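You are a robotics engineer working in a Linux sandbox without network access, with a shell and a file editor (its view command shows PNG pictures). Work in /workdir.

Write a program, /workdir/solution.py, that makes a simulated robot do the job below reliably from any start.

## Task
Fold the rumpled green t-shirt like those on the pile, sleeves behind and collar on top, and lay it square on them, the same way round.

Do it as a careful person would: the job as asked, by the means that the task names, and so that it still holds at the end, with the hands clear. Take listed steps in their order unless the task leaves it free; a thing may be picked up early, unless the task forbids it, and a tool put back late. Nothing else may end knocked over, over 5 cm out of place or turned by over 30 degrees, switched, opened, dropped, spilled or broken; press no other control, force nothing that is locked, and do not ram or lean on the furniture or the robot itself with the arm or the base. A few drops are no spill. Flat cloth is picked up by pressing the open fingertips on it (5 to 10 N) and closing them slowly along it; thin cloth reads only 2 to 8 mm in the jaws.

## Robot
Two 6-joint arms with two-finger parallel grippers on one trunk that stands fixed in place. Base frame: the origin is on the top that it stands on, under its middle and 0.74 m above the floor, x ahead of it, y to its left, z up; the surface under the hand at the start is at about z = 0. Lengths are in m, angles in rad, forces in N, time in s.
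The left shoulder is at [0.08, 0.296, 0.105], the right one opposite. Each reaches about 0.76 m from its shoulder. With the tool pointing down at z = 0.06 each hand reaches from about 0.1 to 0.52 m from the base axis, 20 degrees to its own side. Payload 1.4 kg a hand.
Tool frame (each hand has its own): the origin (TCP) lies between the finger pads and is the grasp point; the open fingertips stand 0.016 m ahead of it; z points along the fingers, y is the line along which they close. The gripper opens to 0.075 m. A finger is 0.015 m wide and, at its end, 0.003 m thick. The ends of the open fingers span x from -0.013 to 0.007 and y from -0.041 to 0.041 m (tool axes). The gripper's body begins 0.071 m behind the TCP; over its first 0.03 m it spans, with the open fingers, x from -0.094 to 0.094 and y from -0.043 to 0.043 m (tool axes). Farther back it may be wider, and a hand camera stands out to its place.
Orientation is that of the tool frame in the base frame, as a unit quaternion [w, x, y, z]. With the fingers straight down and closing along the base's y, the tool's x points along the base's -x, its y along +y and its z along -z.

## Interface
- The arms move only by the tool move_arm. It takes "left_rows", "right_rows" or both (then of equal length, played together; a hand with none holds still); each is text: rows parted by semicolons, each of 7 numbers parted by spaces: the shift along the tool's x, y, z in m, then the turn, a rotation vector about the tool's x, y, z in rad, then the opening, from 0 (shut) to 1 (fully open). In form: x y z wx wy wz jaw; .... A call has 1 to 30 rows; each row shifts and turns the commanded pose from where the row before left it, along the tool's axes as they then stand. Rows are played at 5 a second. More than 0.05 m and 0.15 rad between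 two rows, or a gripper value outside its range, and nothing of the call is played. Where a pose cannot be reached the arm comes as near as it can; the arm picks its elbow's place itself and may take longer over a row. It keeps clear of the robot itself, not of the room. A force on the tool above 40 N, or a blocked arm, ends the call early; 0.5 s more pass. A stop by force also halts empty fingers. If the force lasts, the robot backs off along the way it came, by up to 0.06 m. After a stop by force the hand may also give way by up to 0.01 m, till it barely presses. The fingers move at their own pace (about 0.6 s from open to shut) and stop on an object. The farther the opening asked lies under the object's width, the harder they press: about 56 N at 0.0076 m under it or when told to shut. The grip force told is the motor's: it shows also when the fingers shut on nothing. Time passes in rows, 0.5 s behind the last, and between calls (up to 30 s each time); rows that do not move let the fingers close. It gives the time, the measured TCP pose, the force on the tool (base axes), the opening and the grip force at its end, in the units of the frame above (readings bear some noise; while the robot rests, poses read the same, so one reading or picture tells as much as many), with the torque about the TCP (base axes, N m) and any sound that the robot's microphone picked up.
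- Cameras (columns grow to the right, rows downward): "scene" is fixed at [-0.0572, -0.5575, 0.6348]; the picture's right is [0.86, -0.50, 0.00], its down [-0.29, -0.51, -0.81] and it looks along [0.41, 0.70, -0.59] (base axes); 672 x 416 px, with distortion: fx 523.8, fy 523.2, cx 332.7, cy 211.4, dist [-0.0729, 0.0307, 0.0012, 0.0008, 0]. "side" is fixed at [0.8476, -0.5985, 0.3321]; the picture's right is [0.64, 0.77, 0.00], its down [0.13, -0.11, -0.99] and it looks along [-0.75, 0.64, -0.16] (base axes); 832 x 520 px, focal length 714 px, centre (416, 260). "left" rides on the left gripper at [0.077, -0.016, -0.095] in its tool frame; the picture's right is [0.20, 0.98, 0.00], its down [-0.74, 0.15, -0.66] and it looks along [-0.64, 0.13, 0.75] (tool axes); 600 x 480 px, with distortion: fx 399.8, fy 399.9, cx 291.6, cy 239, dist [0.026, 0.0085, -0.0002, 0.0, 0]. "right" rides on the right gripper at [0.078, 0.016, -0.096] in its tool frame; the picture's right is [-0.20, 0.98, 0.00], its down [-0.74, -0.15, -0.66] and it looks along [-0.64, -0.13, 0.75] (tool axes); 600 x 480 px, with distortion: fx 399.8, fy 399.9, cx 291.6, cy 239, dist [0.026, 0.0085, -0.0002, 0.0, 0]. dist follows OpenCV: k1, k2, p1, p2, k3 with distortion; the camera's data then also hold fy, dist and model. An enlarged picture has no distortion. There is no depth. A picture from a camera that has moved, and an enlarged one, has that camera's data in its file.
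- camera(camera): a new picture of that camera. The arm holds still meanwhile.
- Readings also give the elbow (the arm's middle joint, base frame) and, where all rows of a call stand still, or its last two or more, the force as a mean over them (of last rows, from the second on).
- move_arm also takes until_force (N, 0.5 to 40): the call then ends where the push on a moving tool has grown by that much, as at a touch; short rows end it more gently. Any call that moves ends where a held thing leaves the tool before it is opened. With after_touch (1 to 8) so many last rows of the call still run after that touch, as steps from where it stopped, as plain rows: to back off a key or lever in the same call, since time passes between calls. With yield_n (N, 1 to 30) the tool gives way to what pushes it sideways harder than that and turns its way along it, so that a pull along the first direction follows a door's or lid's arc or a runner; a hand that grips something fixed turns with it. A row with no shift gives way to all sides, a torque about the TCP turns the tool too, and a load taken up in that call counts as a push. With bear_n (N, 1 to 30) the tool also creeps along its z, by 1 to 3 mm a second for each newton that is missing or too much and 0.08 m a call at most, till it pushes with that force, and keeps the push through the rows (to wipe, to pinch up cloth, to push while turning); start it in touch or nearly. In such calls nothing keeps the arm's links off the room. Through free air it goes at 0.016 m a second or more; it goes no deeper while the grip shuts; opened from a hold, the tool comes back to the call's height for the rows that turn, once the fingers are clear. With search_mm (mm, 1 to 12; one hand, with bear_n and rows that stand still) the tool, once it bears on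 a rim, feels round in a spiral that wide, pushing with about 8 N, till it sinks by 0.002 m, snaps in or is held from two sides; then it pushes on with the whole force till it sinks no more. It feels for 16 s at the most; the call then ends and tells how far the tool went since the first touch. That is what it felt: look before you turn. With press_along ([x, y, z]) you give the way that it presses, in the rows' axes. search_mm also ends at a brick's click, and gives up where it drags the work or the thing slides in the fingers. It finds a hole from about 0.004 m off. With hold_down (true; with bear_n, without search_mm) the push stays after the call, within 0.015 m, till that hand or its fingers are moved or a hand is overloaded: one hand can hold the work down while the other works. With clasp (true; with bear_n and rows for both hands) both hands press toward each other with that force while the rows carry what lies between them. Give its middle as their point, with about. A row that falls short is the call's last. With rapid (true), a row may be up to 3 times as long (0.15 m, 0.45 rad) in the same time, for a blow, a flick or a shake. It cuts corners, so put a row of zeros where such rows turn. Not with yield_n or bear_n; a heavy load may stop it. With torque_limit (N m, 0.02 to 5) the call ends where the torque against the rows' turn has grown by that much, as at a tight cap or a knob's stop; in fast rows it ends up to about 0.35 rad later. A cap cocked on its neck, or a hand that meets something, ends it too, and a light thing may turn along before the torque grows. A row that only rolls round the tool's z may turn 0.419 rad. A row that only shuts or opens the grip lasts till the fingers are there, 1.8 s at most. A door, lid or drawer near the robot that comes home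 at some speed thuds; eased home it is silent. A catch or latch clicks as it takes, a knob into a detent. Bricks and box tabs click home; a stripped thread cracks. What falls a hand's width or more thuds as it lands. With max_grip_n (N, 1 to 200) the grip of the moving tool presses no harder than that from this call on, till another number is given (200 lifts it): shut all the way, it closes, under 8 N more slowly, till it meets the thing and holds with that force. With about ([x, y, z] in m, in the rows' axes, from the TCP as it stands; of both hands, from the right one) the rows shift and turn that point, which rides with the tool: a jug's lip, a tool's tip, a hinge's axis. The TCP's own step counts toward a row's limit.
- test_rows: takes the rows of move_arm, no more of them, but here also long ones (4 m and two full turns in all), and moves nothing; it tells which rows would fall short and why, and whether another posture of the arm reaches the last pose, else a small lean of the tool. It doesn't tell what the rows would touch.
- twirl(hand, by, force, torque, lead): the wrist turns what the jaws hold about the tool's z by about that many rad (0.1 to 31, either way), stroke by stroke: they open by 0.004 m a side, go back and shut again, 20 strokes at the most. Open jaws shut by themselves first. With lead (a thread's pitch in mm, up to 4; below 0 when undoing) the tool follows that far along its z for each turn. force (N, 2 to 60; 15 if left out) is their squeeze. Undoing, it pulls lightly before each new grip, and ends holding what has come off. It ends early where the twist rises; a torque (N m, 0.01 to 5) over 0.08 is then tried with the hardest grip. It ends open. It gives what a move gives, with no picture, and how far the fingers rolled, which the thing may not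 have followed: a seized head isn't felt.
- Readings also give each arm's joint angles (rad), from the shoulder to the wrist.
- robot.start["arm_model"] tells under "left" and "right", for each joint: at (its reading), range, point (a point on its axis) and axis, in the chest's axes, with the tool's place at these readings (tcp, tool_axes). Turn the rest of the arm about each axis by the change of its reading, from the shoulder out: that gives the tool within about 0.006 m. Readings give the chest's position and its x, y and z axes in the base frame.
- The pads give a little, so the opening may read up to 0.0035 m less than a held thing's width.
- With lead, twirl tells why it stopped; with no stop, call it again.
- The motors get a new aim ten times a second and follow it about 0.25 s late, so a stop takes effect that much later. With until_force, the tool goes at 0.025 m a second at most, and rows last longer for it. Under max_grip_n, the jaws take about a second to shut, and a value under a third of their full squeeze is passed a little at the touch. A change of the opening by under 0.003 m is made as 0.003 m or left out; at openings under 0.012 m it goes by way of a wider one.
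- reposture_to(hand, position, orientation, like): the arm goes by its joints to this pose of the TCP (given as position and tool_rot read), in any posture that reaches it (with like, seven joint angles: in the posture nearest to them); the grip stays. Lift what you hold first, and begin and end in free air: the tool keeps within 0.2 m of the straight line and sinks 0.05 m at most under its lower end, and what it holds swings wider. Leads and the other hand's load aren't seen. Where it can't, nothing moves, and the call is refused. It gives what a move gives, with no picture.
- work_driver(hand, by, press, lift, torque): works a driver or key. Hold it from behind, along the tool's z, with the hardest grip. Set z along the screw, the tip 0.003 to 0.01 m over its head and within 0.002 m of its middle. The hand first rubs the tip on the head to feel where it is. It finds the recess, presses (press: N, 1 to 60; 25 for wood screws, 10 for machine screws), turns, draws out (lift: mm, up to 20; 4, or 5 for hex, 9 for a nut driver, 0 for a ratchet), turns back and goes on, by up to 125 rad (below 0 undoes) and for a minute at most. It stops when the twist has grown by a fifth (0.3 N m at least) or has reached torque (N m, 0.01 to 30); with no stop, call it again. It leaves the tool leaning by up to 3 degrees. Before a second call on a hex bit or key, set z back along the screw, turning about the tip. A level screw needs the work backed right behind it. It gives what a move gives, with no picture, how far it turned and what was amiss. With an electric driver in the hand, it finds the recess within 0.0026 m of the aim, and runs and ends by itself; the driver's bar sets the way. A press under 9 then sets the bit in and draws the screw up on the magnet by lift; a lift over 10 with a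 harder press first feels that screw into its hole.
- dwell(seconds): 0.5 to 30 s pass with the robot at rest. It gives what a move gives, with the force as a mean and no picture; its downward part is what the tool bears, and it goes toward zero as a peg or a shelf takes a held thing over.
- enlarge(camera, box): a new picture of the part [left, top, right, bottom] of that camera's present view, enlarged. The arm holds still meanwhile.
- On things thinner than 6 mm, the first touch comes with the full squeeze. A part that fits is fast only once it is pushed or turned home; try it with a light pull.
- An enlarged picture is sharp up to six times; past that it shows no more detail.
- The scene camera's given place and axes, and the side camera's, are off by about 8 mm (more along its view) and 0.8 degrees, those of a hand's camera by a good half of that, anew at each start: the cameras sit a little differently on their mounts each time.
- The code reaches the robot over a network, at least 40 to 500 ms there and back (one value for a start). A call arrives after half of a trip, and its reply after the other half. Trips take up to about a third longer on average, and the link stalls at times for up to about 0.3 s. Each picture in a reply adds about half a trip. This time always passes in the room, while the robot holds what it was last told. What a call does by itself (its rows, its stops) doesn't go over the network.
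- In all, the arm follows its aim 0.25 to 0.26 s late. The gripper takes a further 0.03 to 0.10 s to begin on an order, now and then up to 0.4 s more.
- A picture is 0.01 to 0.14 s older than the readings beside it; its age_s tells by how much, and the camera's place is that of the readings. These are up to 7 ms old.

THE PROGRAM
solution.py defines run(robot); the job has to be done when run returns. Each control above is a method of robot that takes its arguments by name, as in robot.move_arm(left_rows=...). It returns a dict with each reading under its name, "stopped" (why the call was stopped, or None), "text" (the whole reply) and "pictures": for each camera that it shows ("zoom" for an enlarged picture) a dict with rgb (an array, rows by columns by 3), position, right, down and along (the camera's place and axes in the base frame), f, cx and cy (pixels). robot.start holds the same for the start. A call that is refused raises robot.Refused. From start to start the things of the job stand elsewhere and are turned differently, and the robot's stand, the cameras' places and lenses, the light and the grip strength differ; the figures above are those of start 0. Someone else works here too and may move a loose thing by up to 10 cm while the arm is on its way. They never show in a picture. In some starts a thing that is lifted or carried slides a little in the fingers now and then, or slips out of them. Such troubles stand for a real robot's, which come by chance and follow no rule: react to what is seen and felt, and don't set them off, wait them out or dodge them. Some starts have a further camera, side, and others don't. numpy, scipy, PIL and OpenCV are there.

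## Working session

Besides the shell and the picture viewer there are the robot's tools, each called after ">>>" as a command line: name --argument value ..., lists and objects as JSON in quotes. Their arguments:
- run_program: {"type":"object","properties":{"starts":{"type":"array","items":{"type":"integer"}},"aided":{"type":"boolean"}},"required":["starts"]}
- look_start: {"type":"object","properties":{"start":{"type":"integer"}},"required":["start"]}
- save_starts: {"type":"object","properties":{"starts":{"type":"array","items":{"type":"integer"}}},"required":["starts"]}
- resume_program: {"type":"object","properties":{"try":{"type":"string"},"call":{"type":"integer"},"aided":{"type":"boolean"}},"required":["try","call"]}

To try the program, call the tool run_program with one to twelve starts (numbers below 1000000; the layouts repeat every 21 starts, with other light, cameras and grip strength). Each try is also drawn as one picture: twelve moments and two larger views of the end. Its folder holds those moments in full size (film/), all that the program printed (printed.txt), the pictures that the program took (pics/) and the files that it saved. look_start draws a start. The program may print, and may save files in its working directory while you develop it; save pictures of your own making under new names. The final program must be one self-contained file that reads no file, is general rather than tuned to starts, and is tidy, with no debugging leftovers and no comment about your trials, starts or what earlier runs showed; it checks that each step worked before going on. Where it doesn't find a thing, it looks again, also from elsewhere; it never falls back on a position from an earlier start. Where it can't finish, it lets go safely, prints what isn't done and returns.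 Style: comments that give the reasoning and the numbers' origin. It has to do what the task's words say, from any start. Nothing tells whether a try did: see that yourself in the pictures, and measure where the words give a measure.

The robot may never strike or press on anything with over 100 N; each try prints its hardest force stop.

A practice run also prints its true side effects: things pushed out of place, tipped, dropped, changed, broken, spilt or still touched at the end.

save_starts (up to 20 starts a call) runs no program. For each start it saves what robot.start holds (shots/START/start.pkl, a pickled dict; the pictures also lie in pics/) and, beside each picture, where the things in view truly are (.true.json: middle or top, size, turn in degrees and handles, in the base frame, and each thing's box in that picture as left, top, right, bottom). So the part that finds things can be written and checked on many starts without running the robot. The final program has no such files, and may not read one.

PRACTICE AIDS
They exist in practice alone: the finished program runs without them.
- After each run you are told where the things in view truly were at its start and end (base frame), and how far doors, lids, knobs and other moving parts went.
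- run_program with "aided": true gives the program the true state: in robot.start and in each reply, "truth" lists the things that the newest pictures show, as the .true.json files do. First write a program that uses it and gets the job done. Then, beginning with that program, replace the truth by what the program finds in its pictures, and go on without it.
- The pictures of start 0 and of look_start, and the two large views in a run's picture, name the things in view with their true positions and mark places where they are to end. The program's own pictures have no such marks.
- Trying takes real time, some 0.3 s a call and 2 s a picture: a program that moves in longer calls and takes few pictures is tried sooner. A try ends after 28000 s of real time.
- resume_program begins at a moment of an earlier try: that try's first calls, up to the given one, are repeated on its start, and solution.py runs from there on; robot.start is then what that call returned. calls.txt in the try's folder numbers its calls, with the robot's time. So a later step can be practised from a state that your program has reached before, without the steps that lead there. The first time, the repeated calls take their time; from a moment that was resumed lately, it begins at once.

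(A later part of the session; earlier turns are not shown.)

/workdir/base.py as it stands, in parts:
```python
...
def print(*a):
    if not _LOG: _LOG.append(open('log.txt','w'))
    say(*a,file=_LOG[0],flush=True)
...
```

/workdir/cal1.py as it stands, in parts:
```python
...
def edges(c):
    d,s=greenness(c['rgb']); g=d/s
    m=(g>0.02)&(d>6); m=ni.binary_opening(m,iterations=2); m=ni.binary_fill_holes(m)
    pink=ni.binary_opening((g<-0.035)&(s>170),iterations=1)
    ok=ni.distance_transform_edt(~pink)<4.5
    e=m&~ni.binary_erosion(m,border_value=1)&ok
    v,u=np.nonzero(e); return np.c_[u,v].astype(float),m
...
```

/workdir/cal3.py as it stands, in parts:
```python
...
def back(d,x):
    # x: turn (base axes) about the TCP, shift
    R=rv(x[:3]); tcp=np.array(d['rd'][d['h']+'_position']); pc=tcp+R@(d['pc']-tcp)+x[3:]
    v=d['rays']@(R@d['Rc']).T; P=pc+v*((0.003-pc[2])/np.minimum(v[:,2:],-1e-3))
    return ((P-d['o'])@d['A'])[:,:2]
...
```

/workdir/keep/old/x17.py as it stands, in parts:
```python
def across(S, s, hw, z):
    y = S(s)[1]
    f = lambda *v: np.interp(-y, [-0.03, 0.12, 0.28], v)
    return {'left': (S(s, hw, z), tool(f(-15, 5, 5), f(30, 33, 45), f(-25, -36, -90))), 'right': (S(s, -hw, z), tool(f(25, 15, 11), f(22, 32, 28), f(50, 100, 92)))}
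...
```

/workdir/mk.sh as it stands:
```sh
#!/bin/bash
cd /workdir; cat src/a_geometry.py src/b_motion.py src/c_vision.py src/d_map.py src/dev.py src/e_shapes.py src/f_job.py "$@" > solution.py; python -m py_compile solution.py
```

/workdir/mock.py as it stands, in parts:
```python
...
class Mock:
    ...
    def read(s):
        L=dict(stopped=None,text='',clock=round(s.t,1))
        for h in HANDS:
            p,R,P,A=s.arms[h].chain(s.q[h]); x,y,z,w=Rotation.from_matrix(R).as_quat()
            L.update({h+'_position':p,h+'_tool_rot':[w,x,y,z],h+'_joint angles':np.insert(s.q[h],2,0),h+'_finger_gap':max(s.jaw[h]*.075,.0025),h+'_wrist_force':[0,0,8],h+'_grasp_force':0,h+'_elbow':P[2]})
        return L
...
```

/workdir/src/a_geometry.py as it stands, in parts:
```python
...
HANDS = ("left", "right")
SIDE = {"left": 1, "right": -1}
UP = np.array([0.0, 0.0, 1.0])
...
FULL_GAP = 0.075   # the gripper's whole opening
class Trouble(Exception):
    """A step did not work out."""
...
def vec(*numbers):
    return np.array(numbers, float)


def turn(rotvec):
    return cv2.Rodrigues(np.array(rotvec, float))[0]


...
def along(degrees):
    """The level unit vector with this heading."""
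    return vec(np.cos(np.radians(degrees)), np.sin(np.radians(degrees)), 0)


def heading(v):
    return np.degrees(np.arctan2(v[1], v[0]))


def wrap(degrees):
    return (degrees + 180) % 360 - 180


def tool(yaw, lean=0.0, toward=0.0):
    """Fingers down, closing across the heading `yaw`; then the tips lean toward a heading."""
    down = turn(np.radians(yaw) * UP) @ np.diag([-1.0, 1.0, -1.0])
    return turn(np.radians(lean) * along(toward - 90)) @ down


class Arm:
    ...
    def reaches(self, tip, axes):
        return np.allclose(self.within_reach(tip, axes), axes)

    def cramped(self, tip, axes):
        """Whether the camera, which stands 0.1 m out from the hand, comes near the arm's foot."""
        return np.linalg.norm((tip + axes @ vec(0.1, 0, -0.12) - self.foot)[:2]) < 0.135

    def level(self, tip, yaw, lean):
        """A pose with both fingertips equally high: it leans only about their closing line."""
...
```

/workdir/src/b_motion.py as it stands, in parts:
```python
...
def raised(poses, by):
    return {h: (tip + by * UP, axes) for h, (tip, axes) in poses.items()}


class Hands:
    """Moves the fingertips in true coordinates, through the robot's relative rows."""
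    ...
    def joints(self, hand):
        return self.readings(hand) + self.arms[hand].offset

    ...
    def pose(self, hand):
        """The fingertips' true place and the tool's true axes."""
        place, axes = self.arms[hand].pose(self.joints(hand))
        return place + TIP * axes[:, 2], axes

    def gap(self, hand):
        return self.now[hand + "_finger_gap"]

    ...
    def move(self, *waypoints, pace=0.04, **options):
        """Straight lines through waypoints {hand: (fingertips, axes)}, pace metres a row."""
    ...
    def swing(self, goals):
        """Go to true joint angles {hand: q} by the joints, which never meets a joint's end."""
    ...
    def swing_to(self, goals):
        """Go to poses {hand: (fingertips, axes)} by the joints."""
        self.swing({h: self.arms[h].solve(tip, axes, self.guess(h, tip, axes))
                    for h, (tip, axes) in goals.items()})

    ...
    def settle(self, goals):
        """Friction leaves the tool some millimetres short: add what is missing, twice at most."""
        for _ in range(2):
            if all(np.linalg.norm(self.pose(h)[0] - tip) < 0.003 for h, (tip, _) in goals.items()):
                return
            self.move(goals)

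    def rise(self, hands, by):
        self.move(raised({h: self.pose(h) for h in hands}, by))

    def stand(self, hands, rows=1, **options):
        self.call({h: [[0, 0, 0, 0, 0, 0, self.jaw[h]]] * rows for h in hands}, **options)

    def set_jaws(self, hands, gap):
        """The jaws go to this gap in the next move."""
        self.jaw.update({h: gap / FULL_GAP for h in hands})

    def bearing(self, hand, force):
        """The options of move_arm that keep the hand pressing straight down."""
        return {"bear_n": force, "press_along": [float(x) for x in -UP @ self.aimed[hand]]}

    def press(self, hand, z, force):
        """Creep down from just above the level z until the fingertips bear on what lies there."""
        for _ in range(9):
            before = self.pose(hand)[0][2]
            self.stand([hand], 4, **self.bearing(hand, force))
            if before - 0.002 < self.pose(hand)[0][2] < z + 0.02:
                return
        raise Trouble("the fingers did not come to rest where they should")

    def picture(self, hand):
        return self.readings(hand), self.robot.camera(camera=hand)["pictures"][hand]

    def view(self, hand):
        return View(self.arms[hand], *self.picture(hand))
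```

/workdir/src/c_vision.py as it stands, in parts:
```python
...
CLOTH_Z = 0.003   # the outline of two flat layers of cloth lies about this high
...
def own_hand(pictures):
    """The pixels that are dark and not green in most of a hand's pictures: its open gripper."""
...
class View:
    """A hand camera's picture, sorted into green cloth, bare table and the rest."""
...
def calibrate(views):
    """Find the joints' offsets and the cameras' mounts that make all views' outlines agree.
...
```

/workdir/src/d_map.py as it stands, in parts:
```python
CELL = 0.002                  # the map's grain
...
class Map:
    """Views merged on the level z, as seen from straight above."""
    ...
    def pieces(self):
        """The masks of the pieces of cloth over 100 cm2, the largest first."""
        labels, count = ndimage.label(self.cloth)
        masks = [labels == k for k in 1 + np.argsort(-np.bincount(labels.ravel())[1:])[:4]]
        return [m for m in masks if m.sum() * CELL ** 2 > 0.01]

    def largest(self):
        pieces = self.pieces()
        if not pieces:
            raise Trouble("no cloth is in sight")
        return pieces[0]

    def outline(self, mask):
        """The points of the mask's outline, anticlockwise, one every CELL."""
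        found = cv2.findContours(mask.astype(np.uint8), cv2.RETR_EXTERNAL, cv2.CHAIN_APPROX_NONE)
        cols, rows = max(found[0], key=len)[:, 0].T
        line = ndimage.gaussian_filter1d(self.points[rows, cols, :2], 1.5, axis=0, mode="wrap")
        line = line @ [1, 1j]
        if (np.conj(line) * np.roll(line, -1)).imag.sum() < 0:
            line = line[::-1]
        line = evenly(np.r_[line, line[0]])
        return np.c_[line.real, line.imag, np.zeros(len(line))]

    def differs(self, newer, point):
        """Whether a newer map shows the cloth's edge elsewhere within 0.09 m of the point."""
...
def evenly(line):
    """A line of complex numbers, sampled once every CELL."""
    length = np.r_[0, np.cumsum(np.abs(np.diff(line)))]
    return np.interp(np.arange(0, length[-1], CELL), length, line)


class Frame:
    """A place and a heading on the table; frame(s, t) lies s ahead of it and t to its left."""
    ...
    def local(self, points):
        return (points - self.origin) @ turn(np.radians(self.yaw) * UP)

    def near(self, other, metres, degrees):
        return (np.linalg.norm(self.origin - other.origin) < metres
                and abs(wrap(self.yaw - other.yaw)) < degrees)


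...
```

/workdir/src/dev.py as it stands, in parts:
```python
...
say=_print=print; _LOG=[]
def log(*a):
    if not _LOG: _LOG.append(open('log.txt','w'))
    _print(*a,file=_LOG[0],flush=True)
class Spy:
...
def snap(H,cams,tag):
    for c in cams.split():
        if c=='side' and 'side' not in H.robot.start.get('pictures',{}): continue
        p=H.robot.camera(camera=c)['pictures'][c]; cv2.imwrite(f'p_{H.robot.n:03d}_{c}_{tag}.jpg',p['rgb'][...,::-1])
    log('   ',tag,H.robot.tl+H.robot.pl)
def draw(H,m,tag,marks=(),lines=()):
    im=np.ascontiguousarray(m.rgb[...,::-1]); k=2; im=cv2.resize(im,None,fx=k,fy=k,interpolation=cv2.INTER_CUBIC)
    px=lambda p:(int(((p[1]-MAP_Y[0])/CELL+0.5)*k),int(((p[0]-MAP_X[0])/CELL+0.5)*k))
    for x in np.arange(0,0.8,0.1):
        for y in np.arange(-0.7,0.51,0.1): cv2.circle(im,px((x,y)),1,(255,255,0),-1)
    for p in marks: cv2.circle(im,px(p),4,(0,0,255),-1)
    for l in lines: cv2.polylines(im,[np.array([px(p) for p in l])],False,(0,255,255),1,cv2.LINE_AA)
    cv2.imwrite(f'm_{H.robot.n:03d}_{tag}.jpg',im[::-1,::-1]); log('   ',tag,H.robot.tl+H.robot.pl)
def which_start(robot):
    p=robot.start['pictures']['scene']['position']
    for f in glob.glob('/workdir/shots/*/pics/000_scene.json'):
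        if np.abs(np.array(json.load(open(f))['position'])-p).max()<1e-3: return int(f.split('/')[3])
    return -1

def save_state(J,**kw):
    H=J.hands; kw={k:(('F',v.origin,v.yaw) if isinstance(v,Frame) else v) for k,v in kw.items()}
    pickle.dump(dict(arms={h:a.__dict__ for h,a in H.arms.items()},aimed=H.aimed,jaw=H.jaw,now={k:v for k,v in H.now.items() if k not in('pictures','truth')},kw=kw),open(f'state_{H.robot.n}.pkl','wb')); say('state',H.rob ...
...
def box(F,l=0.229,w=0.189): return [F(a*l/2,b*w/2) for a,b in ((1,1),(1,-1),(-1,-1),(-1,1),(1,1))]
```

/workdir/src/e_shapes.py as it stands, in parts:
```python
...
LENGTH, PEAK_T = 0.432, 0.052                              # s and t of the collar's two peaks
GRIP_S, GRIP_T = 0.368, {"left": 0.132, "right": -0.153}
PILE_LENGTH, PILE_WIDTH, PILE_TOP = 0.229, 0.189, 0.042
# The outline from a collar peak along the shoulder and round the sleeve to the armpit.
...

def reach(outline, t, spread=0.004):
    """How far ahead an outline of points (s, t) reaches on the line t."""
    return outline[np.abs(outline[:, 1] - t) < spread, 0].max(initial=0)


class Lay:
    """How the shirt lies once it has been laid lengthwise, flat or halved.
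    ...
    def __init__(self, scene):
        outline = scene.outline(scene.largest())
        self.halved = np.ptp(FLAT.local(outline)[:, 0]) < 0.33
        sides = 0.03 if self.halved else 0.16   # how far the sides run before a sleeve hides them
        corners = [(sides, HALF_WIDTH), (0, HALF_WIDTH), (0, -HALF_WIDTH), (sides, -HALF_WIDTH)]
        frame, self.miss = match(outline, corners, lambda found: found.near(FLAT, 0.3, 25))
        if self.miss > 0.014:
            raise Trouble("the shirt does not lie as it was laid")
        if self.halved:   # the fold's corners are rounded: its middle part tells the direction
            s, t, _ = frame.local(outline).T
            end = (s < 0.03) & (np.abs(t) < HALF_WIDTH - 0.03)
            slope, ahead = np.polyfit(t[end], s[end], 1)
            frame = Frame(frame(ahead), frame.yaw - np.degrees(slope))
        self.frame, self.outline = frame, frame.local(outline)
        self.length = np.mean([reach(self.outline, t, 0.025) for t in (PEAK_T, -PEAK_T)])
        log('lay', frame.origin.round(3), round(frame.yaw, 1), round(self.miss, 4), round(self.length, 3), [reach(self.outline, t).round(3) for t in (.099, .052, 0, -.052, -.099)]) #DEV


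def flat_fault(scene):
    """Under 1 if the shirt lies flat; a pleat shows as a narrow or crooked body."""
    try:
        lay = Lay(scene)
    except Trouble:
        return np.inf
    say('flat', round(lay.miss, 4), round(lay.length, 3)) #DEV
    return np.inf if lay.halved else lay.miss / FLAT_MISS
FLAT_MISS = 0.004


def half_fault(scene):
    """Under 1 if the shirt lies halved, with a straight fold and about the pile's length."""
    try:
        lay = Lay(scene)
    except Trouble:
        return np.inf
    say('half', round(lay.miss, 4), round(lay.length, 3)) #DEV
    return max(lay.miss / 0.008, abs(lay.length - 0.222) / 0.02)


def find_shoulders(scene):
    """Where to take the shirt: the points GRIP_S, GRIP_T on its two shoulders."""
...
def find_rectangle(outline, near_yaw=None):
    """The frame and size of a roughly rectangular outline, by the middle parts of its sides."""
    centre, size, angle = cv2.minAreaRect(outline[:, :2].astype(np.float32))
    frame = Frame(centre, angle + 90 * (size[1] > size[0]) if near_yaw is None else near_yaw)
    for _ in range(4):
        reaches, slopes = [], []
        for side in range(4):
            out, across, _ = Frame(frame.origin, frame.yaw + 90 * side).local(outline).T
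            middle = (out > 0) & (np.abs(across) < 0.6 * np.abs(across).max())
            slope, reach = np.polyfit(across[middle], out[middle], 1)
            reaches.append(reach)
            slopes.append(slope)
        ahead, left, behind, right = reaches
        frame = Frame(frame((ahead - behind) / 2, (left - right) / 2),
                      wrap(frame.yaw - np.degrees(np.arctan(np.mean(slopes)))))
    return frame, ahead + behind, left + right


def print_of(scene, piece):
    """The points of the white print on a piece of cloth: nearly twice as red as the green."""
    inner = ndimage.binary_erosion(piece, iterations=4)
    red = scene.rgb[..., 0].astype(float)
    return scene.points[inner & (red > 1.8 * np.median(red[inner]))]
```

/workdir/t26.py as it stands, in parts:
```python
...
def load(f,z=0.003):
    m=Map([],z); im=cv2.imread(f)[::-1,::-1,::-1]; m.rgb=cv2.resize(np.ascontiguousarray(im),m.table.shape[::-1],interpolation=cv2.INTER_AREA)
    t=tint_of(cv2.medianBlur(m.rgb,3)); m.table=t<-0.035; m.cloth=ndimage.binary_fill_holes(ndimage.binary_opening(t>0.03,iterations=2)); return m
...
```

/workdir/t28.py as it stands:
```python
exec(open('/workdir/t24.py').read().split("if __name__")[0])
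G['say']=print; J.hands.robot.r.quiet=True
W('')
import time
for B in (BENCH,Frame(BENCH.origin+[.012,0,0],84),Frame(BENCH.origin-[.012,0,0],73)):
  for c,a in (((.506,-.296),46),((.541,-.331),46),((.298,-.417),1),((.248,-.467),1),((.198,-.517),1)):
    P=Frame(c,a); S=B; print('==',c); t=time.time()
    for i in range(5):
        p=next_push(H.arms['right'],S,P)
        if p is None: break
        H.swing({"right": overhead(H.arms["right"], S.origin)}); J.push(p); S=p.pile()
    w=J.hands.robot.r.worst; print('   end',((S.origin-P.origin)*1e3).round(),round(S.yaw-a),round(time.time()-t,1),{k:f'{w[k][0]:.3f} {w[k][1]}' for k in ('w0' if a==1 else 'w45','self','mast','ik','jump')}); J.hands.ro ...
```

View /workdir/v/a.png

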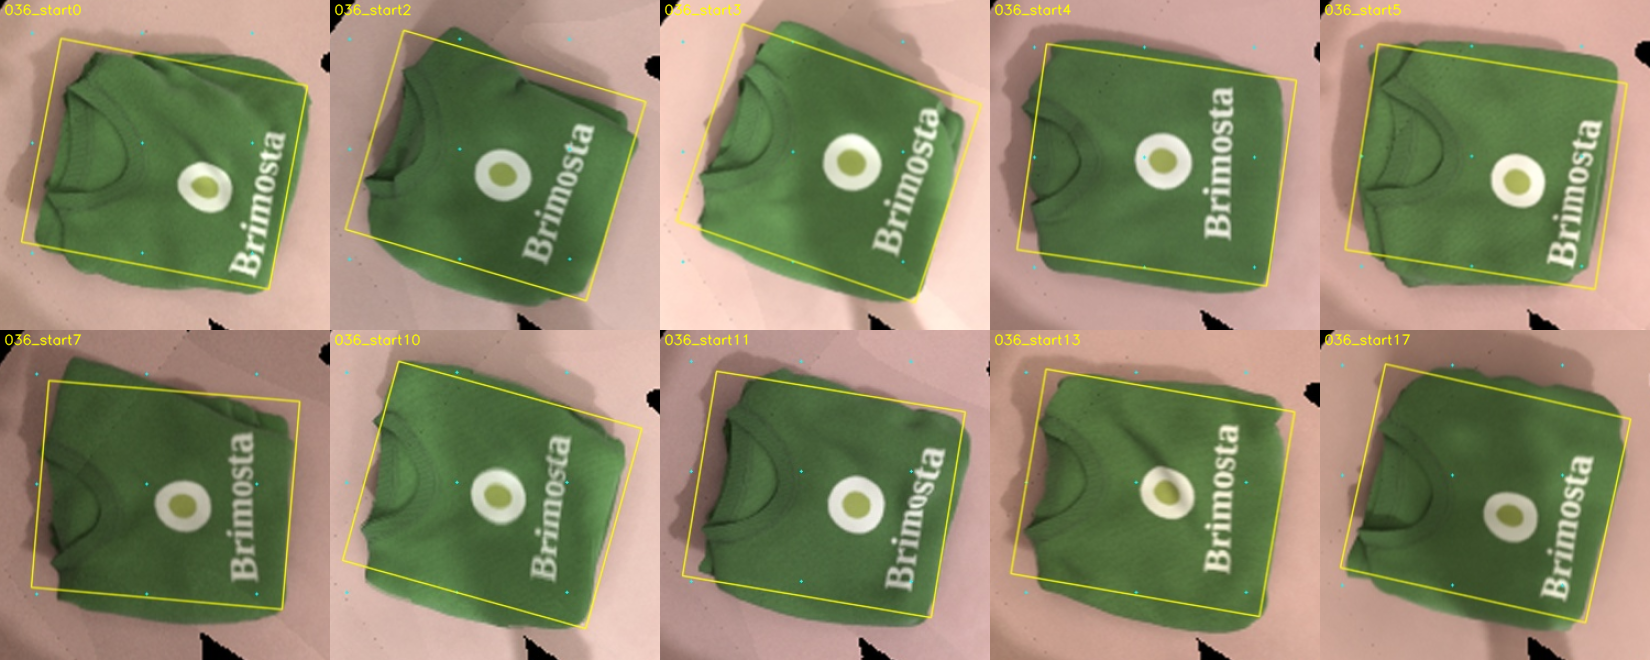

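```bash
cd /workdir && cat > src/f_job.py <<'E'


# ---------------------------------------------------------------- pushing the pile

PUSH_GAP = 0.005        # the finger's leading edge stands this far ahead of its middle
PUSH_CLEARANCE = 0.008  # of the fingertips over the table: a moving arm sags by half of that
SHORTEST_PUSH = 0.035   # a shorter one does little more than close the gap to the pile


class Push:
    """A push on one edge of the pile, `facing` degrees from the way that its collar points.

    The fingers are too slippery to push askew: the pile goes square to that edge while it turns.
    """

    def __init__(self, start, facing, length, spin):
        self.start, self.facing, self.length, self.spin = start, facing, length, spin

    def course(self, share):
        return self.start.yaw + self.facing + share * self.spin

    def pile(self, share=1):
        """Where the pile lies after this share of the push's arc."""
        chord = share * self.length * np.sinc(share * self.spin / 360)
        return Frame(self.start.origin + chord * along(self.course(share / 2)),
                     self.start.yaw + share * self.spin)

    def poses(self, arm):
        """The hand's way at the table's level, or None if the arm cannot go it."""
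        depth, breadth = np.roll([PILE_LENGTH, PILE_WIDTH], self.facing // 90)
        # The arc's curvature is the push's lever over the square of the pile's friction radius,
        # 0.115 m. Both fingers, 0.04 m from the hand's middle, stay 0.02 m inside the corners.
        lever = np.clip(-0.115 ** 2 * np.radians(self.spin) / self.length,
                        0.06 - breadth / 2, breadth / 2 - 0.06)
        shares = np.linspace(0, 1, 7)
        tips = [Frame(self.pile(k).origin, self.course(k))(-depth / 2 - PUSH_GAP, lever)
                for k in shares]
        # The fingers are upright on the camera's side and slope on the other, where the hand
        # leans back as far as its body allows. The wrist rolls 115 degrees either way, and that
        # decides which side leads.
        inward = abs(wrap(self.course(0.5) - heading(tips[3] - arm.foot))) > 100
        poses = []
        for tip, share in zip(tips, shares):
            yaw = self.course(share) + 180 * inward
            axes = tool(yaw, 5 if inward else 36, yaw)
            out = tip - arm.foot
            if (np.linalg.norm(out) < 0.21 or abs(wrap(yaw - heading(out))) > 108
                    or arm.cramped(tip, axes) or not arm.reaches(tip, axes)):
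                return None
            poses.append((tip, axes))
        return poses


def next_push(arm, pile, goal):
    """The first of up to three pushes that bring the pile to the goal; None if none helps."""
    way, spin = goal.origin - pile.origin, wrap(goal.yaw - pile.yaw)

    def miss(frame):   # a degree moves the pile's edges by 1.5 mm
        return (np.linalg.norm(goal.origin - frame.origin)
                + 0.0015 * abs(wrap(goal.yaw - frame.yaw)))

    def strays(frame):   # from the straight way, along which the table is known to be free
        off = frame.origin - pile.origin
        return np.linalg.norm(off - way * np.clip(off @ way / (way @ way + 1e-9), 0, 1))

    def chain(facings, lengths, spins):
        pushes = []
        for push in zip(facings, lengths, spins):
            pushes.append(Push(pushes[-1].pile() if pushes else pile, *push))
        return pushes

    plans = []
    for count in (1, 2, 3):
        splits = [split for split in product(range(7), repeat=count) if sum(split) <= 6]
        for facings, sixths in product(product((-90, 0, 90, 180), repeat=count), splits):
            spins = spin * np.array(sixths) / 6
            # The tightest arcs in metres a degree: the long edges give a longer lever.
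            least = np.abs(spins) * np.where(np.array(facings) % 180, 0.0027, 0.0046)
            least = np.maximum(least, SHORTEST_PUSH)
            chords = np.transpose([push.pile().origin - push.start.origin
                                   for push in chain(facings, np.ones(count), spins)])
            lengths = least + nnls(chords, way - chords @ least)[0]
            pushes = chain(facings, lengths, spins)
            if max(strays(push.pile()) for push in pushes) < 0.08:
                # Each push, and each centimetre of it, brings errors of its own.
                plans.append((miss(pushes[-1].pile()) + 0.012 * count + 0.06 * sum(lengths), pushes))
    for cost, pushes in sorted(plans, key=lambda plan: plan[0]):
        if cost < miss(pile) and all(push.poses(arm) for push in pushes):
            say('plan', round(cost, 3), [(p.facing, round(p.length * 1e3), round(p.spin)) for p in pushes]) #DEV
            return pushes[0]
    return None


# ---------------------------------------------------------------- the job

# Postures, as joint angles; they serve both arms, whose joints are mirrored.
PARK = vec(-0.3, -0.6, 1.6, 1.4, 1.4, 0.6)     # drawn back, out of the other hand's way and view
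NEAR = vec(0.1, -0.8, 1.75, 1.44, 0.8, 1.9)    # these two show the arm's half of the table
FAR = vec(0.35, -0.1, 1.15, 1.44, 0.95, 1.9)
# A joint's offset shows only if the joint turns between views, so these differ in all joints.
SURVEY_POSTURES = [NEAR, vec(0.22, -0.4, 1.42, 1.44, 0.85, 1.95),
                   vec(0.8, -0.4, 1.76, 1.45, 1.2, 0.6), vec(1.2, 0.1, 1.25, 1.44, 2.3, -1.95)]
# These are like the poses that pinch: the left hand's fingertips, yaw and lean.
SURVEY_POSES = [((0.3, 0.17, 0.135), -90, 0), ((0.22, 0.05, 0.135), -10, 0),
                ((0.33, 0.1, 0.09), -100, 10)]

LEAST_HELD = 0.0012   # one pinched layer reads 0.0014 m in the jaws

# The cross fold lies a little under half the length, so the collar's half covers the hem.
HALF_FOLD = 0.204
# Its way, as s, z and the hands' tilt: up till both halves hang, then back and down at
# 45 degrees, the way that hanging cloth lies down without sliding.
HALF_PATH = [(0.10, 0.15, 15), (0.25, 0.22, 52), (0.20, 0.19, 48), (0.11, 0.135, 40),
             (0.008, 0.016, 28)]
# The side folds bulge by 0.006 m, so they are made that far inside the pile's edges.
SIDE_FOLD = 0.088
# Their way over the pile, as t, height and tilt: the right sleeve touches down and is laid out
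# to the right; with the pile's width still hanging, the hands turn back and lay that over it.
SIDE_PATH = [(0.07, 0.35, 52), (0.07, 0.315, 50), (-0.073, 0.172, 35), (-0.01, 0.145, 30),
             (0.04, 0.075, 35), (0.078, 0.022, 42)]


def overhead(arm, point):
    """The posture that holds the camera 0.4 m above a point, with a free view straight down."""
    # With these wrist angles the camera stands 0.128 m aside of the arm's plane and 0.34 m out,
    # and the 0.264 m upper arm tilts to carry it nearer or farther.
    out = (point - arm.foot)[:2]
    aside = np.arcsin(min(0.128 / np.linalg.norm(out), 0.8))
    tilt = np.arcsin(np.clip((np.linalg.norm(out) * np.cos(aside) - 0.34) / 0.264, -0.7, 0.6))
    swivel = np.radians(heading(out)) * arm.axes[0, 2] - aside
    return vec(swivel, tilt, 1.31 - tilt, 1.45, 1.15, 1.95)


def tilted(axes, degrees, toward):
    """The axes with the fingertips tilted toward a heading."""
    return turn(np.radians(degrees) * along(toward - 90)) @ axes


class Job:
    def __init__(self, robot):
        self.hands = Hands(robot)
        self.arms = self.hands.arms
        self.home = self.pile = None   # where the pile belongs, and where it was last seen

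    # ------------------------------------------------------------ looking

    def survey(self):
        """Look at the table from many postures, and calibrate the arms on the cloth's outline."""
        hands = self.hands
        for _ in range(3):
            shots = {h: [] for h in HANDS}
            hands.swing({h: PARK for h in HANDS})
            for h in HANDS:
                for posture in SURVEY_POSTURES:
                    hands.swing({h: posture})
                    shots[h].append(hands.picture(h))
                for (x, y, z), yaw, lean in SURVEY_POSES:
                    yaw *= SIDE[h]
                    hands.swing_to({h: (vec(x, SIDE[h] * y, z), tool(yaw, lean, yaw))})
                    shots[h].append(hands.picture(h))
                hands.swing({h: PARK})
                self.arms[h].in_picture = own_hand([picture for _, picture in shots[h]])
            views = [View(self.arms[h], *shot) for h in HANDS for shot in shots[h]]
            confirmed = calibrate(views)
            log("confirmed", confirmed.round(2)) #DEV
            # The views disagree if something was moved meanwhile.
            if np.percentile(confirmed, 15) > 0.45:
                return Map(views)
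        raise Trouble("the cameras' views do not agree")

    def look(self):
        """A map of the table between the arms."""
        hands, views = self.hands, []
        hands.set_jaws(HANDS, FULL_GAP)
        for h, other in (HANDS[::-1], HANDS):
            for posture in (NEAR, FAR):
                hands.swing({h: posture, other: PARK})
                views.append(hands.view(h))
        return Map(views)

    def look_down(self, point, z, fold=None):
        """The map from straight above the piece of cloth nearest to the point, and that piece.

        The halved shirt, which lies beyond the frame `fold`, is left out.
        """
        hands = self.hands
        hands.set_jaws(HANDS, FULL_GAP)
        for _ in range(3):
            views = []
            for aside in (-0.15, 0.15):   # each of the two shows what a finger hides in the other
                posture = overhead(self.arms["right"], point) + vec(0, 0, 0, 0, aside, 0)
                hands.swing({"right": posture, "left": PARK})
                views.append(hands.view("right"))
            scene = Map(views, z)
            if fold:   # cast on this higher level, its edge seems up to 0.025 m nearer
                scene.cloth &= fold.local(scene.points)[..., 0] < -0.025
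            piece = min(scene.pieces(), key=lambda mask: np.linalg.norm(scene.middle(mask) - point))
            point, before = scene.middle(piece), point
            if np.linalg.norm((point - before)[:2]) < 0.03:
                break
        return scene, piece

    def find_pile(self, guesses, fold):
        """Find the bare pile: at the guesses, or else all round the right arm."""
        around = [self.arms["right"].foot + 0.38 * along(yaw) for yaw in (0, -35, -70)]
        for guess in guesses + around:
            try:
                scene, piece = self.look_down(guess, PILE_TOP - 0.004, fold)   # edges are rounded
            except Trouble:
                continue
            frame, length, width = find_rectangle(scene.outline(piece))
            printed = print_of(scene, piece)
            log("pile", frame.origin.round(3), round(frame.yaw), round(length, 3), round(width, 3), len(printed)); draw(self.hands, scene, 'pile', [], [box(frame, length, width)]) #DEV
            if abs(length - PILE_LENGTH) < 0.045 > abs(width - PILE_WIDTH) and len(printed) > 30:
                # The print lies on the half away from the collar.
                yaw = wrap(frame.yaw + 180 * (frame.local(printed)[:, 0].mean() > 0))
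                self.pile = Frame(frame.origin + NECKLINE / 2 * along(yaw), yaw)
                return
        raise Trouble("the pile cannot be found")

    def find_stack(self, guess):
        """Find the pile with the shirt on it, turned about as the guess is; returns the outline."""
        scene, piece = self.look_down(guess.origin, PILE_TOP + 0.008)
        outline = scene.outline(piece)
        frame, length, width = find_rectangle(outline, guess.yaw)
        self.pile = Frame(frame(NECKLINE / 2), frame.yaw)
        say("stack", (self.pile.origin[:2] * 1e3).round(), round(frame.yaw), round(length, 3), round(width, 3), self.hands.robot.pl); draw(self.hands, scene, 'stack', [], [box(guess)]) #DEV
        return outline

    # ------------------------------------------------------------ handling cloth

    def pinch(self, scene, grips, opening):
        """Pick up the cloth at grips {hand: (point, axes)}, where the map shows it."""
        hands = self.hands
        hands.swing_to(raised(grips, 0.10))
        if any(scene.differs(Map([hands.view(h)]), grips[h][0]) for h in HANDS):
            raise Trouble("the shirt has been moved")
        empty = dict(grips)
        for force in (8, 10, 10):
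            hands.set_jaws(empty, opening)
            above = raised(empty, 0.018)
            hands.move(above)
            hands.settle(above)
            for h, (point, axes) in empty.items():
                hands.press(h, point[2], force)
                drift = (hands.pose(h)[0] - point) * [1, 1, 0]
                if np.linalg.norm(drift) > 0.007:   # the soft joints stray alike a second time
                    hands.rise([h], 0.03)
                    hands.move({h: (above[h][0] - drift, axes)})
                    hands.press(h, point[2], force)
            log('   pinch miss', {h: ((hands.pose(h)[0] - grips[h][0]) * 1e3).round() for h in empty}) #DEV
            # Under a set force the jaws shut slowly, which gathers the cloth, and hold evenly.
            hands.set_jaws(empty, 0)
            hands.stand(empty, max_grip_n=25)
            # Pressing has left the command below the table; this takes it back before the lift.
            hands.rise(empty, 0.035)
            log('gaps', *[hands.gap(h) for h in HANDS]) #DEV
            empty = {h: grips[h] for h in empty if hands.gap(h) < LEAST_HELD}
            if not empty:
                return
        raise Trouble("the fingers did not get hold of the cloth")

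    def carry(self, *waypoints, pace):
        self.hands.move(*waypoints, pace=pace)
        if min(self.hands.gap(h) for h in HANDS) < LEAST_HELD:
            raise Trouble("the cloth slipped out of the fingers")

    def release(self, then):
        """Open a little, draw the fingers out along their length, and go on to the poses `then`."""
        hands = self.hands
        hands.set_jaws(HANDS, 0.022)
        hands.stand(HANDS)
        poses = {h: hands.pose(h) for h in HANDS}
        hands.move({h: (tip - 0.04 * axes[:, 2], axes) for h, (tip, axes) in poses.items()},
                   then, pace=0.025)

    def spread(self, scene):
        """Hang the shirt by its shoulders, so that it falls smooth, and lay it out, hem first."""
        shoulders = find_shoulders(scene)
        facing = heading(shoulders["left"] - shoulders["right"]) - 90
        yaws, grips = {}, {}
        for h, arm in self.arms.items():
            # The hands are turned 45 degrees to each other's side, which keeps their bodies apart.
            # Far out they have to face along their arms, and close in they turn the camera aside.
            out = shoulders[h] - arm.foot
            usual = np.clip(facing - SIDE[h] * 45, -90, 33 if h == "left" else 120)
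            for aside in (0, 15, -15, 30, -30, 45, -45, 60):
                yaws[h] = heading(out) if np.linalg.norm(out) > 0.5 else usual + aside
                grips[h] = arm.level(shoulders[h], yaws[h], 15)
                if not arm.cramped(*grips[h]):
                    break
        self.pinch(scene, grips, 0.03)

        def held(middle, z, yaw, left_most):
            """The hands turn with the shirt, as far as their wrists and cameras let them."""
            poses = {}
            for h in HANDS:
                tip = Frame(middle, yaw)(0, GRIP_T[h], z)
                own = np.clip(yaws[h] + yaw - facing, -90, left_most if h == "left" else 120)
                poses[h] = tip, tool(own, 15, heading(tip - self.arms[h].foot))
            return poses

        # Up to where the hem hangs free, and round to the start of the lay. The left camera
        # clears the robot's mast there at a yaw of -58 degrees, and its own arm elsewhere at 33.
        middle = (shoulders["left"] + shoulders["right"] + vec(0.66, 0, 0)) / 4
        spin = FLAT.yaw - facing
        self.carry(raised(grips, 0.08), held(middle, 0.28, facing, 33),
                   held((0.35, -0.03), 0.45, facing + 0.15 * spin, -58), pace=0.045)
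        self.carry(held((0.32, -0.13), 0.44, facing + 0.66 * spin, -58),
                   held(FLAT.origin, 0.425, FLAT.yaw, -58), pace=0.03)
        self.hands.stand(HANDS, 10)   # two swings of the hem, which has to land quietly
        end = GRIP_S + 0.008          # the little extra draws the cloth taut
        self.carry(*[held(FLAT(end * share), 0.39 - 0.375 * share, FLAT.yaw,
                          np.interp(share, [0.25, 1], [-58, 33]))
                     for share in np.linspace(0, 1, 5)], pace=0.035)
        self.release(held(FLAT(end - 0.02), 0.12, FLAT.yaw, 33))

    def halve(self, scene):
        """Lift the shirt across its middle and lay it so that the hem's half trails underneath."""
        lay = Lay(scene)
        s, t = 0.018 if lay.halved else HALF_FOLD, 0.132   # the fingers stay inside the edges
        # The jaws close along the shirt, so that what they gather runs along the fold.
        yaw = {"left": -108, "right": -78}
        grips = {h: self.arms[h].level(lay.frame(s, SIDE[h] * t), lay.frame.yaw + yaw[h], 24)
                 for h in HANDS}
        self.pinch(scene, grips, 0.03)

        def held(s, z, tilt):   # 3 mm wider each side, for a taut and straight fold
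            return {h: (HALVED(s, SIDE[h] * (t + 0.003), z),
                        tilted(tool(HALVED.yaw + yaw[h], 16, HALVED.yaw + yaw[h]), tilt, HALVED.yaw))
                    for h in HANDS}

        self.carry(*[held(*point) for point in HALF_PATH[:2]], pace=0.03)
        self.carry(*[held(*point) for point in HALF_PATH[2:]], pace=0.022)
        self.release(held(0.04, 0.12, 15))

    def fold_sides(self, scene):
        """Lift the halved shirt along its left fold line and lay it on the pile in a Z.

        Both sides with their sleeves come to lie underneath, and the collar on top.
        """
        lay, pile = Lay(scene), self.pile
        # Just inside the shoulder and the cross fold; the cameras point away from each other.
        at = {"left": 0.186, "right": 0.022}
        yaw, lean = {"left": -180, "right": 14}, {"left": 11, "right": 23}
        grips = {h: self.arms[h].level(lay.frame(at[h], SIDE_FOLD, CLOTH_Z),
                                       lay.frame.yaw + yaw[h], lean[h]) for h in HANDS}
        self.pinch(scene, grips, 0.055)   # a wide pinch gathers all four layers

        def held(frame, t, z, tilt):
            return {h: (frame(at[h] - lay.length / 2 + SIDE[h] * 0.002, t, PILE_TOP + z),
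                        tilted(tool(frame.yaw + yaw[h], 16, frame.yaw + yaw[h]), tilt, frame.yaw - 90))
                    for h in HANDS}

        middle = Frame(lay.frame(lay.length / 2), lay.frame.yaw)
        self.carry(held(middle, 0.04, 0.12, 20), held(middle, 0, 0.345, 50),
                   held(pile, *SIDE_PATH[0]), pace=0.03)
        self.hands.stand(HANDS, 10)   # the sleeve swings out
        self.carry(*[held(pile, *point) for point in SIDE_PATH[1:3]], pace=0.02)
        self.carry(*[held(pile, *point) for point in SIDE_PATH[3:]], pace=0.018)
        self.release(held(pile, 0.09, 0.15, 22))

    def pat(self):
        """Pat the folds down with the open fingers, along both edges and then along the middle."""
        way = []
        for t, s in product((-0.065, 0.065, 0), (-0.055, -0.02, 0.04)):
            way += [{"right": self.arms["right"].level(self.pile(s, t, PILE_TOP + z),
                                                       self.pile.yaw - 90, 10)}
                    for z in (0.07, 0.012, 0.012, 0.07)]   # twelve layers are 0.012 m thick
        self.hands.set_jaws(["right"], FULL_GAP)
        self.hands.swing({"left": PARK})
        self.hands.swing_to(raised(way[0], 0.05))
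        self.hands.move(*way, pace=0.03)
        self.hands.rise(["right"], 0.06)

    # ------------------------------------------------------------ moving the pile

    def slide(self, goal):
        """Slide the bare pile, with the right hand's open fingertips pressing on its middle."""
        hands, pile, foot = self.hands, self.pile, self.arms["right"].foot
        way, spin = goal.origin - pile.origin, wrap(goal.yaw - pile.yaw)
        out = heading(pile.origin + goal.origin - 2 * foot)
        if np.linalg.norm(way) > 0.06:
            stops = [way + 0.025 * along(heading(way))]   # the dragging arm trails by this much
        else:
            # Two fingertips turn the pile only while it slides, a degree in 5 mm, and a little
            # less than the hand turns. So on the spot it is rubbed to and fro.
            spin = 1.2 * spin + np.clip(2 * spin, -8, 8)
            stroke = np.clip(0.0025 * abs(spin), 0.04, 0.08)
            stops = [way - stroke * along(out), way + 0.012 * along(out)]
        nearest = min(np.linalg.norm(pile.origin - foot), np.linalg.norm(goal.origin - foot))
        axes = tool(out - spin / 2, np.interp(nearest, [0.27, 0.36], [0, 18]), out - spin / 2)
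        top = {"right": (pile(0, 0, PILE_TOP), axes)}
        hands.swing_to(raised(top, 0.09))
        hands.move(raised(top, 0.02))
        hands.settle(raised(top, 0.02))
        tip = hands.press("right", PILE_TOP, 8)
        turns = np.radians(spin) * np.arange(1, len(stops) + 1) / len(stops)
        self.pile = goal
        hands.move(*[{"right": (tip + stop, turn(angle * UP) @ axes)}
                     for stop, angle in zip(stops, turns)], pace=0.016, **hands.bearing("right", 8))
        hands.rise(["right"], 0.09)

    def push(self, push):
        """Push the loaded pile from the side, since pressing on top would rumple the shirt."""
        hands = self.hands
        poses = [{"right": pose} for pose in push.poses(self.arms["right"])]
        tip, axes = poses[0]["right"]
        ready = {"right": (tip - 0.03 * along(push.course(0)), axes)}
        hands.swing_to(raised(ready, 0.14))
        hands.move(raised(ready, 0.025))
        # The height is read up to 6 mm wrong, so it is taken from a touch on the table.
        height = hands.press("right", 0, 4)[2] + PUSH_CLEARANCE
        hands.rise(["right"], 0.02)
        hands.settle(raised(ready, height))
        log('   height', height, hands.pose('right')[0]) #DEV
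        hands.move(*[raised(pose, height) for pose in poses], pace=0.014)
        tip, axes = hands.pose("right")
        clear = {"right": (tip - 0.03 * along(push.course(1)) + 0.015 * UP, axes)}
        hands.move(clear, raised(clear, 0.11))

    # ------------------------------------------------------------ the whole job

    def let_go(self):
        """Lower what the hands may hold, open them and draw them back."""
        hands = self.hands
        poses = {h: hands.pose(h) for h in HANDS}
        holding = [h for h in HANDS if hands.jaw[h] == 0 and hands.gap(h) > LEAST_HELD]
        if holding:
            hands.move({h: (np.minimum(tip, vec(1, 1, 0.1)), axes)
                        for h, (tip, axes) in poses.items() if h in holding})
        hands.set_jaws(HANDS, FULL_GAP)
        hands.stand(HANDS)
        low = [h for h in HANDS if hands.pose(h)[0][2] < 0.15]
        if low:
            hands.rise(low, 0.1)
        hands.swing({h: PARK for h in HANDS})

    def attempt(self, step, *arguments):
        """Whether the step went through; if not, the hands are free again."""
        try:
            step(*arguments)
            return True
        except Trouble as trouble:
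            print("A step has to be done again:", trouble)
            self.let_go()
            return False

    def repeat(self, step, scene, fault):
        """Do a step until a fresh look finds little fault; later goes may be less perfect."""
        for allowed in (1, 1.3, 2, 3):
            self.attempt(step, scene)
            scene = self.look()
            draw(self.hands, scene, step.__name__) #DEV
            if fault(scene) < allowed:
                return scene
        raise Trouble("it will not lie smooth")

    def fetch_pile(self, guesses, fold):
        """Bring the pile within the left hand's reach, for the lay takes both hands."""
        self.find_pile(guesses, fold)
        self.home = self.home or self.pile
        for _ in range(4):
            if self.pile.near(BENCH, 0.02, 8):
                return
            self.attempt(self.slide, BENCH)
            self.find_pile([self.pile.origin], fold)
            say('fetched', (self.pile.origin[:2] * 1e3).round(), round(self.pile.yaw), self.hands.robot.pl) #DEV
        if not self.pile.near(BENCH, 0.03, 12):
            raise Trouble("the pile did not slide to where both hands reach it")

    def fold(self):
        """Spread the shirt, halve it, and fold its sides under while laying it on the pile."""
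        scene = self.survey()
        guesses = [scene.middle(piece) for piece in scene.pieces()[1:]]
        say(self.hands.robot.pl) #DEV
        scene = self.repeat(self.spread, scene, flat_fault)
        scene = self.repeat(self.halve, scene, half_fault)
        for _ in range(3):
            self.fetch_pile(guesses, Lay(scene).frame)
            save_state(self, pile=self.pile, home=self.home) #DEV
            if self.attempt(self.fold_sides, scene):
                break
            scene, guesses = self.look(), [self.pile.origin]
            if half_fault(scene) > 2:
                scene = self.repeat(self.halve, scene, half_fault)
        else:
            raise Trouble("it could not be laid on the pile")
        self.pat()
        pile = self.pile
        s, t, _ = pile.local(self.find_stack(pile)).T
        say('over', *[round(x * 1e3) for x in (s.min(), s.max(), t.min(), t.max())]) #DEV
        inspect(self, pile, 'pat') #DEV
        save_state(self, pile=self.pile, home=self.home) #DEV

    def return_pile(self):
        """Push the pile back to where it stood, with a look after each push."""
        if self.home is None:
            return
        for _ in range(7):
            # Well within the 0.05 m and 30 degrees that count as out of place.
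            if self.pile.near(self.home, 0.018, 10):
                break
            push = next_push(self.arms["right"], self.pile, self.home)
            if push is None:
                break
            self.find_stack(push.pile() if self.attempt(self.push, push) else self.pile)
        say('home', (self.home.origin[:2] * 1e3).round(), round(self.home.yaw)); inspect(self, self.pile, 'home') #DEV
        if not self.pile.near(self.home, 0.04, 24):
            raise Trouble("no push brings it nearer")


def run(robot):
    job = Job(robot)
    for step, undone in ((job.fold, "the shirt is not folded neatly on the pile"),
                         (job.let_go, "the hands are not clear"),
                         (job.return_pile, "the pile is not back in its place"),
                         (job.let_go, "the hands are not clear")):
        try:
            step()
        except Exception as trouble:   # whatever went wrong, the rest still has to be tidied up
            print(f"Not done: {undone}: {trouble}")
            import traceback; log(traceback.format_exc()) #DEV
E
python - <<'E'
p='/workdir/src/e_shapes.py'; s=open(p).read()
s=s.replace('''GRIP_S, GRIP_T = 0.368, {"left": 0.132, "right": -0.153}
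''','''NECKLINE = 0.014                                           # the neck's edge is this much lower
''')
s=s.replace('''

def reach(outline''','''
# Where the shirt is hung by its shoulders. What hangs outside a grip curls and may be laid as a
# pleat, so the right hand takes the sleeve's seam; the left one has no room to go as far out.
GRIP_S, GRIP_T = 0.368, {"left": 0.132, "right": -0.153}

# Where the work is laid: in the strip that both hands reach, lengthwise, the collar to the left.
FLAT = Frame((0.275, -0.175), 78)     # the spread shirt's hem
HALVED = Frame((0.337, -0.035), 75)   # the halved shirt's fold
BENCH = Frame((0.385, -0.228), 79)    # the pile's middle while the shirt is laid on it


def reach(outline''',1)
s=s.replace('''lay.miss / FLAT_MISS
FLAT_MISS = 0.004
''','''lay.miss / 0.004
''').replace("abs(lay.length - 0.222) / 0.02","abs(lay.length - 0.226) / 0.02")
s=s.replace('''            slope, reach = np.polyfit(across[middle], out[middle], 1)
            reaches.append(reach)''','''            slope, distance = np.polyfit(across[middle], out[middle], 1)
            distances.append(distance)''').replace("reaches, slopes = [], []","distances, slopes = [], []").replace("behind, right = reaches","behind, right = distances")
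s=s.replace("scene.largest()","scene.pieces()[0]")
open(p,'w').write(s)
p='/workdir/src/d_map.py'; s=open(p).read()
a=s.index("        return [m for m in masks if"); b=s.index("    def outline(self, mask)")
s=s[:a]+'''        masks = [mask for mask in masks if mask.sum() * CELL ** 2 > 0.01]
        if not masks:
            raise Trouble("no cloth is in sight")
        return masks

    def middle(self, mask):
        return self.points[mask].mean(0)

'''+s[b:]
s=s.replace("labels, count = ndimage.label(self.cloth)","labels = ndimage.label(self.cloth)[0]")
open(p,'w').write(s)
p='/workdir/src/b_motion.py'; s=open(p).read()
s=s.replace('''            if before - 0.002 < self.pose(hand)[0][2] < z + 0.02:
                return
''','''            tip = self.pose(hand)[0]
            if before - 0.002 < tip[2] < z + 0.02:
                return tip
''')
open(p,'w').write(s)
E
cat > src/z_dev.py <<'E'
def inspect(J, P, tag='end', z=0.052):
    H = J.hands; H.jaw['right'] = 1.0; log('   ', tag, H.robot.tl + H.robot.pl)
    if tag == 'home': return
    H.swing({'right': vec(-0.9, -0.3, 1.6, 1.4, 1.4, 0.6)}); snap(H, 'scene', tag + 'pic')
_run = run; _Job = Job
def Job(robot):
    J = _Job(robot); robot.H = J.hands; return J
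def run(robot):
    robot = Spy(robot); k = which_start(robot)
    V = json.load(open('/workdir/variants.json')); v = {**V.get('all', {}), **V.get(str(k), {})}; globals().update(v)
    _run(robot)
E
echo '{"all":{}}' > variants.json; ./mk.sh src/z_dev.py; sed -i 's/p=next_push(H.arms\[.right.\],S,P)/p=None if S.near(P,.018,10) else next_push(H.arms["right"],S,P)/; s/for B in (BENCH,.*/for B in (Frame(BENCH.origin+[.012,0,0],84),Frame(BENCH.origin-[.012,0,0],72)):/' t28.py; python t28.py | cut -c1-170 | grep -v "^plan" 
```

```text
1 {'l': [243, 302, 309], 'r': [243, -301, 309]} ['w45 -0.045 lw2']
 {'jump': '-0.118 r', 'arms': '0.391 cam/cam', 'w45': '-0.045 lw2', 's45': '0.115 lelbow', 'w0': '0.093 rw2', 'table': '0.103 rupper', 'mast': '0.189 lelbow', 'self': '0.
== (0.506, -0.296)
   end [ 7. 14.  0.] 0 1.0 {'w45': '0.111 lbody', 'self': '0.067 r', 'mast': '0.100 rcam', 'ik': '-0.000 r', 'jump': '-0.176 r'}
== (0.541, -0.331)
   end [-0. -1.  0.] 0 1.9 {'w45': '0.111 lbody', 'self': '0.037 r', 'mast': '0.128 rcam', 'ik': '-0.000 r', 'jump': '-0.178 r'}
== (0.298, -0.417)
   end [-1. -0.  0.] 0 2.9 {'w0': '0.042 rw2', 'self': '0.076 r', 'mast': '0.128 relbow', 'ik': '-0.000 r', 'jump': '-0.164 r'}
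== (0.248, -0.467)
   end [-0.  0.  0.] 0 3.1 {'w0': '-0.010 rw2', 'self': '0.063 r', 'mast': '0.128 rcam', 'ik': '-0.000 r', 'jump': '-0.194 r'}
== (0.198, -0.517)
   end [0. 0. 0.] 0 2.9 {'w0': '0.052 rw2', 'self': '0.073 r', 'mast': '0.189 lelbow', 'ik': '-0.000 r', 'jump': '-0.191 r'}
== (0.506, -0.296)
   end [-5. -9.  0.] 0 0.9 {'w45': '0.111 lbody', 'self': '0.093 r', 'mast': '0.064 rcam', 'ik': '-0.000 r', 'jump': '-0.171 r'}
== (0.541, -0.331)
   end [1. 2. 0.] 0 0.9 {'w45': '0.111 lbody', 'self': '0.083 r', 'mast': '0.069 rcam', 'ik': '-0.000 r', 'jump': '-0.173 r'}
== (0.298, -0.417)
   end [-0.  0.  0.] 0 3.8 {'w0': '0.008 rw2', 'self': '0.072 r', 'mast': '0.029 rcam', 'ik': '-0.000 r', 'jump': '-0.185 r'}
== (0.248, -0.467)
   end [0. 0. 0.] 0 3.8 {'w0': '0.019 rw2', 'self': '0.053 r', 'mast': '0.085 rcam', 'ik': '-0.000 r', 'jump': '-0.188 r'}
== (0.198, -0.517)
   end [0. 0. 0.] 12 3.8 {'w0': '0.031 rw2', 'self': '0.053 r', 'mast': '0.085 rcam', 'ik': '-0.000 r', 'jump': '-0.175 r'}
```

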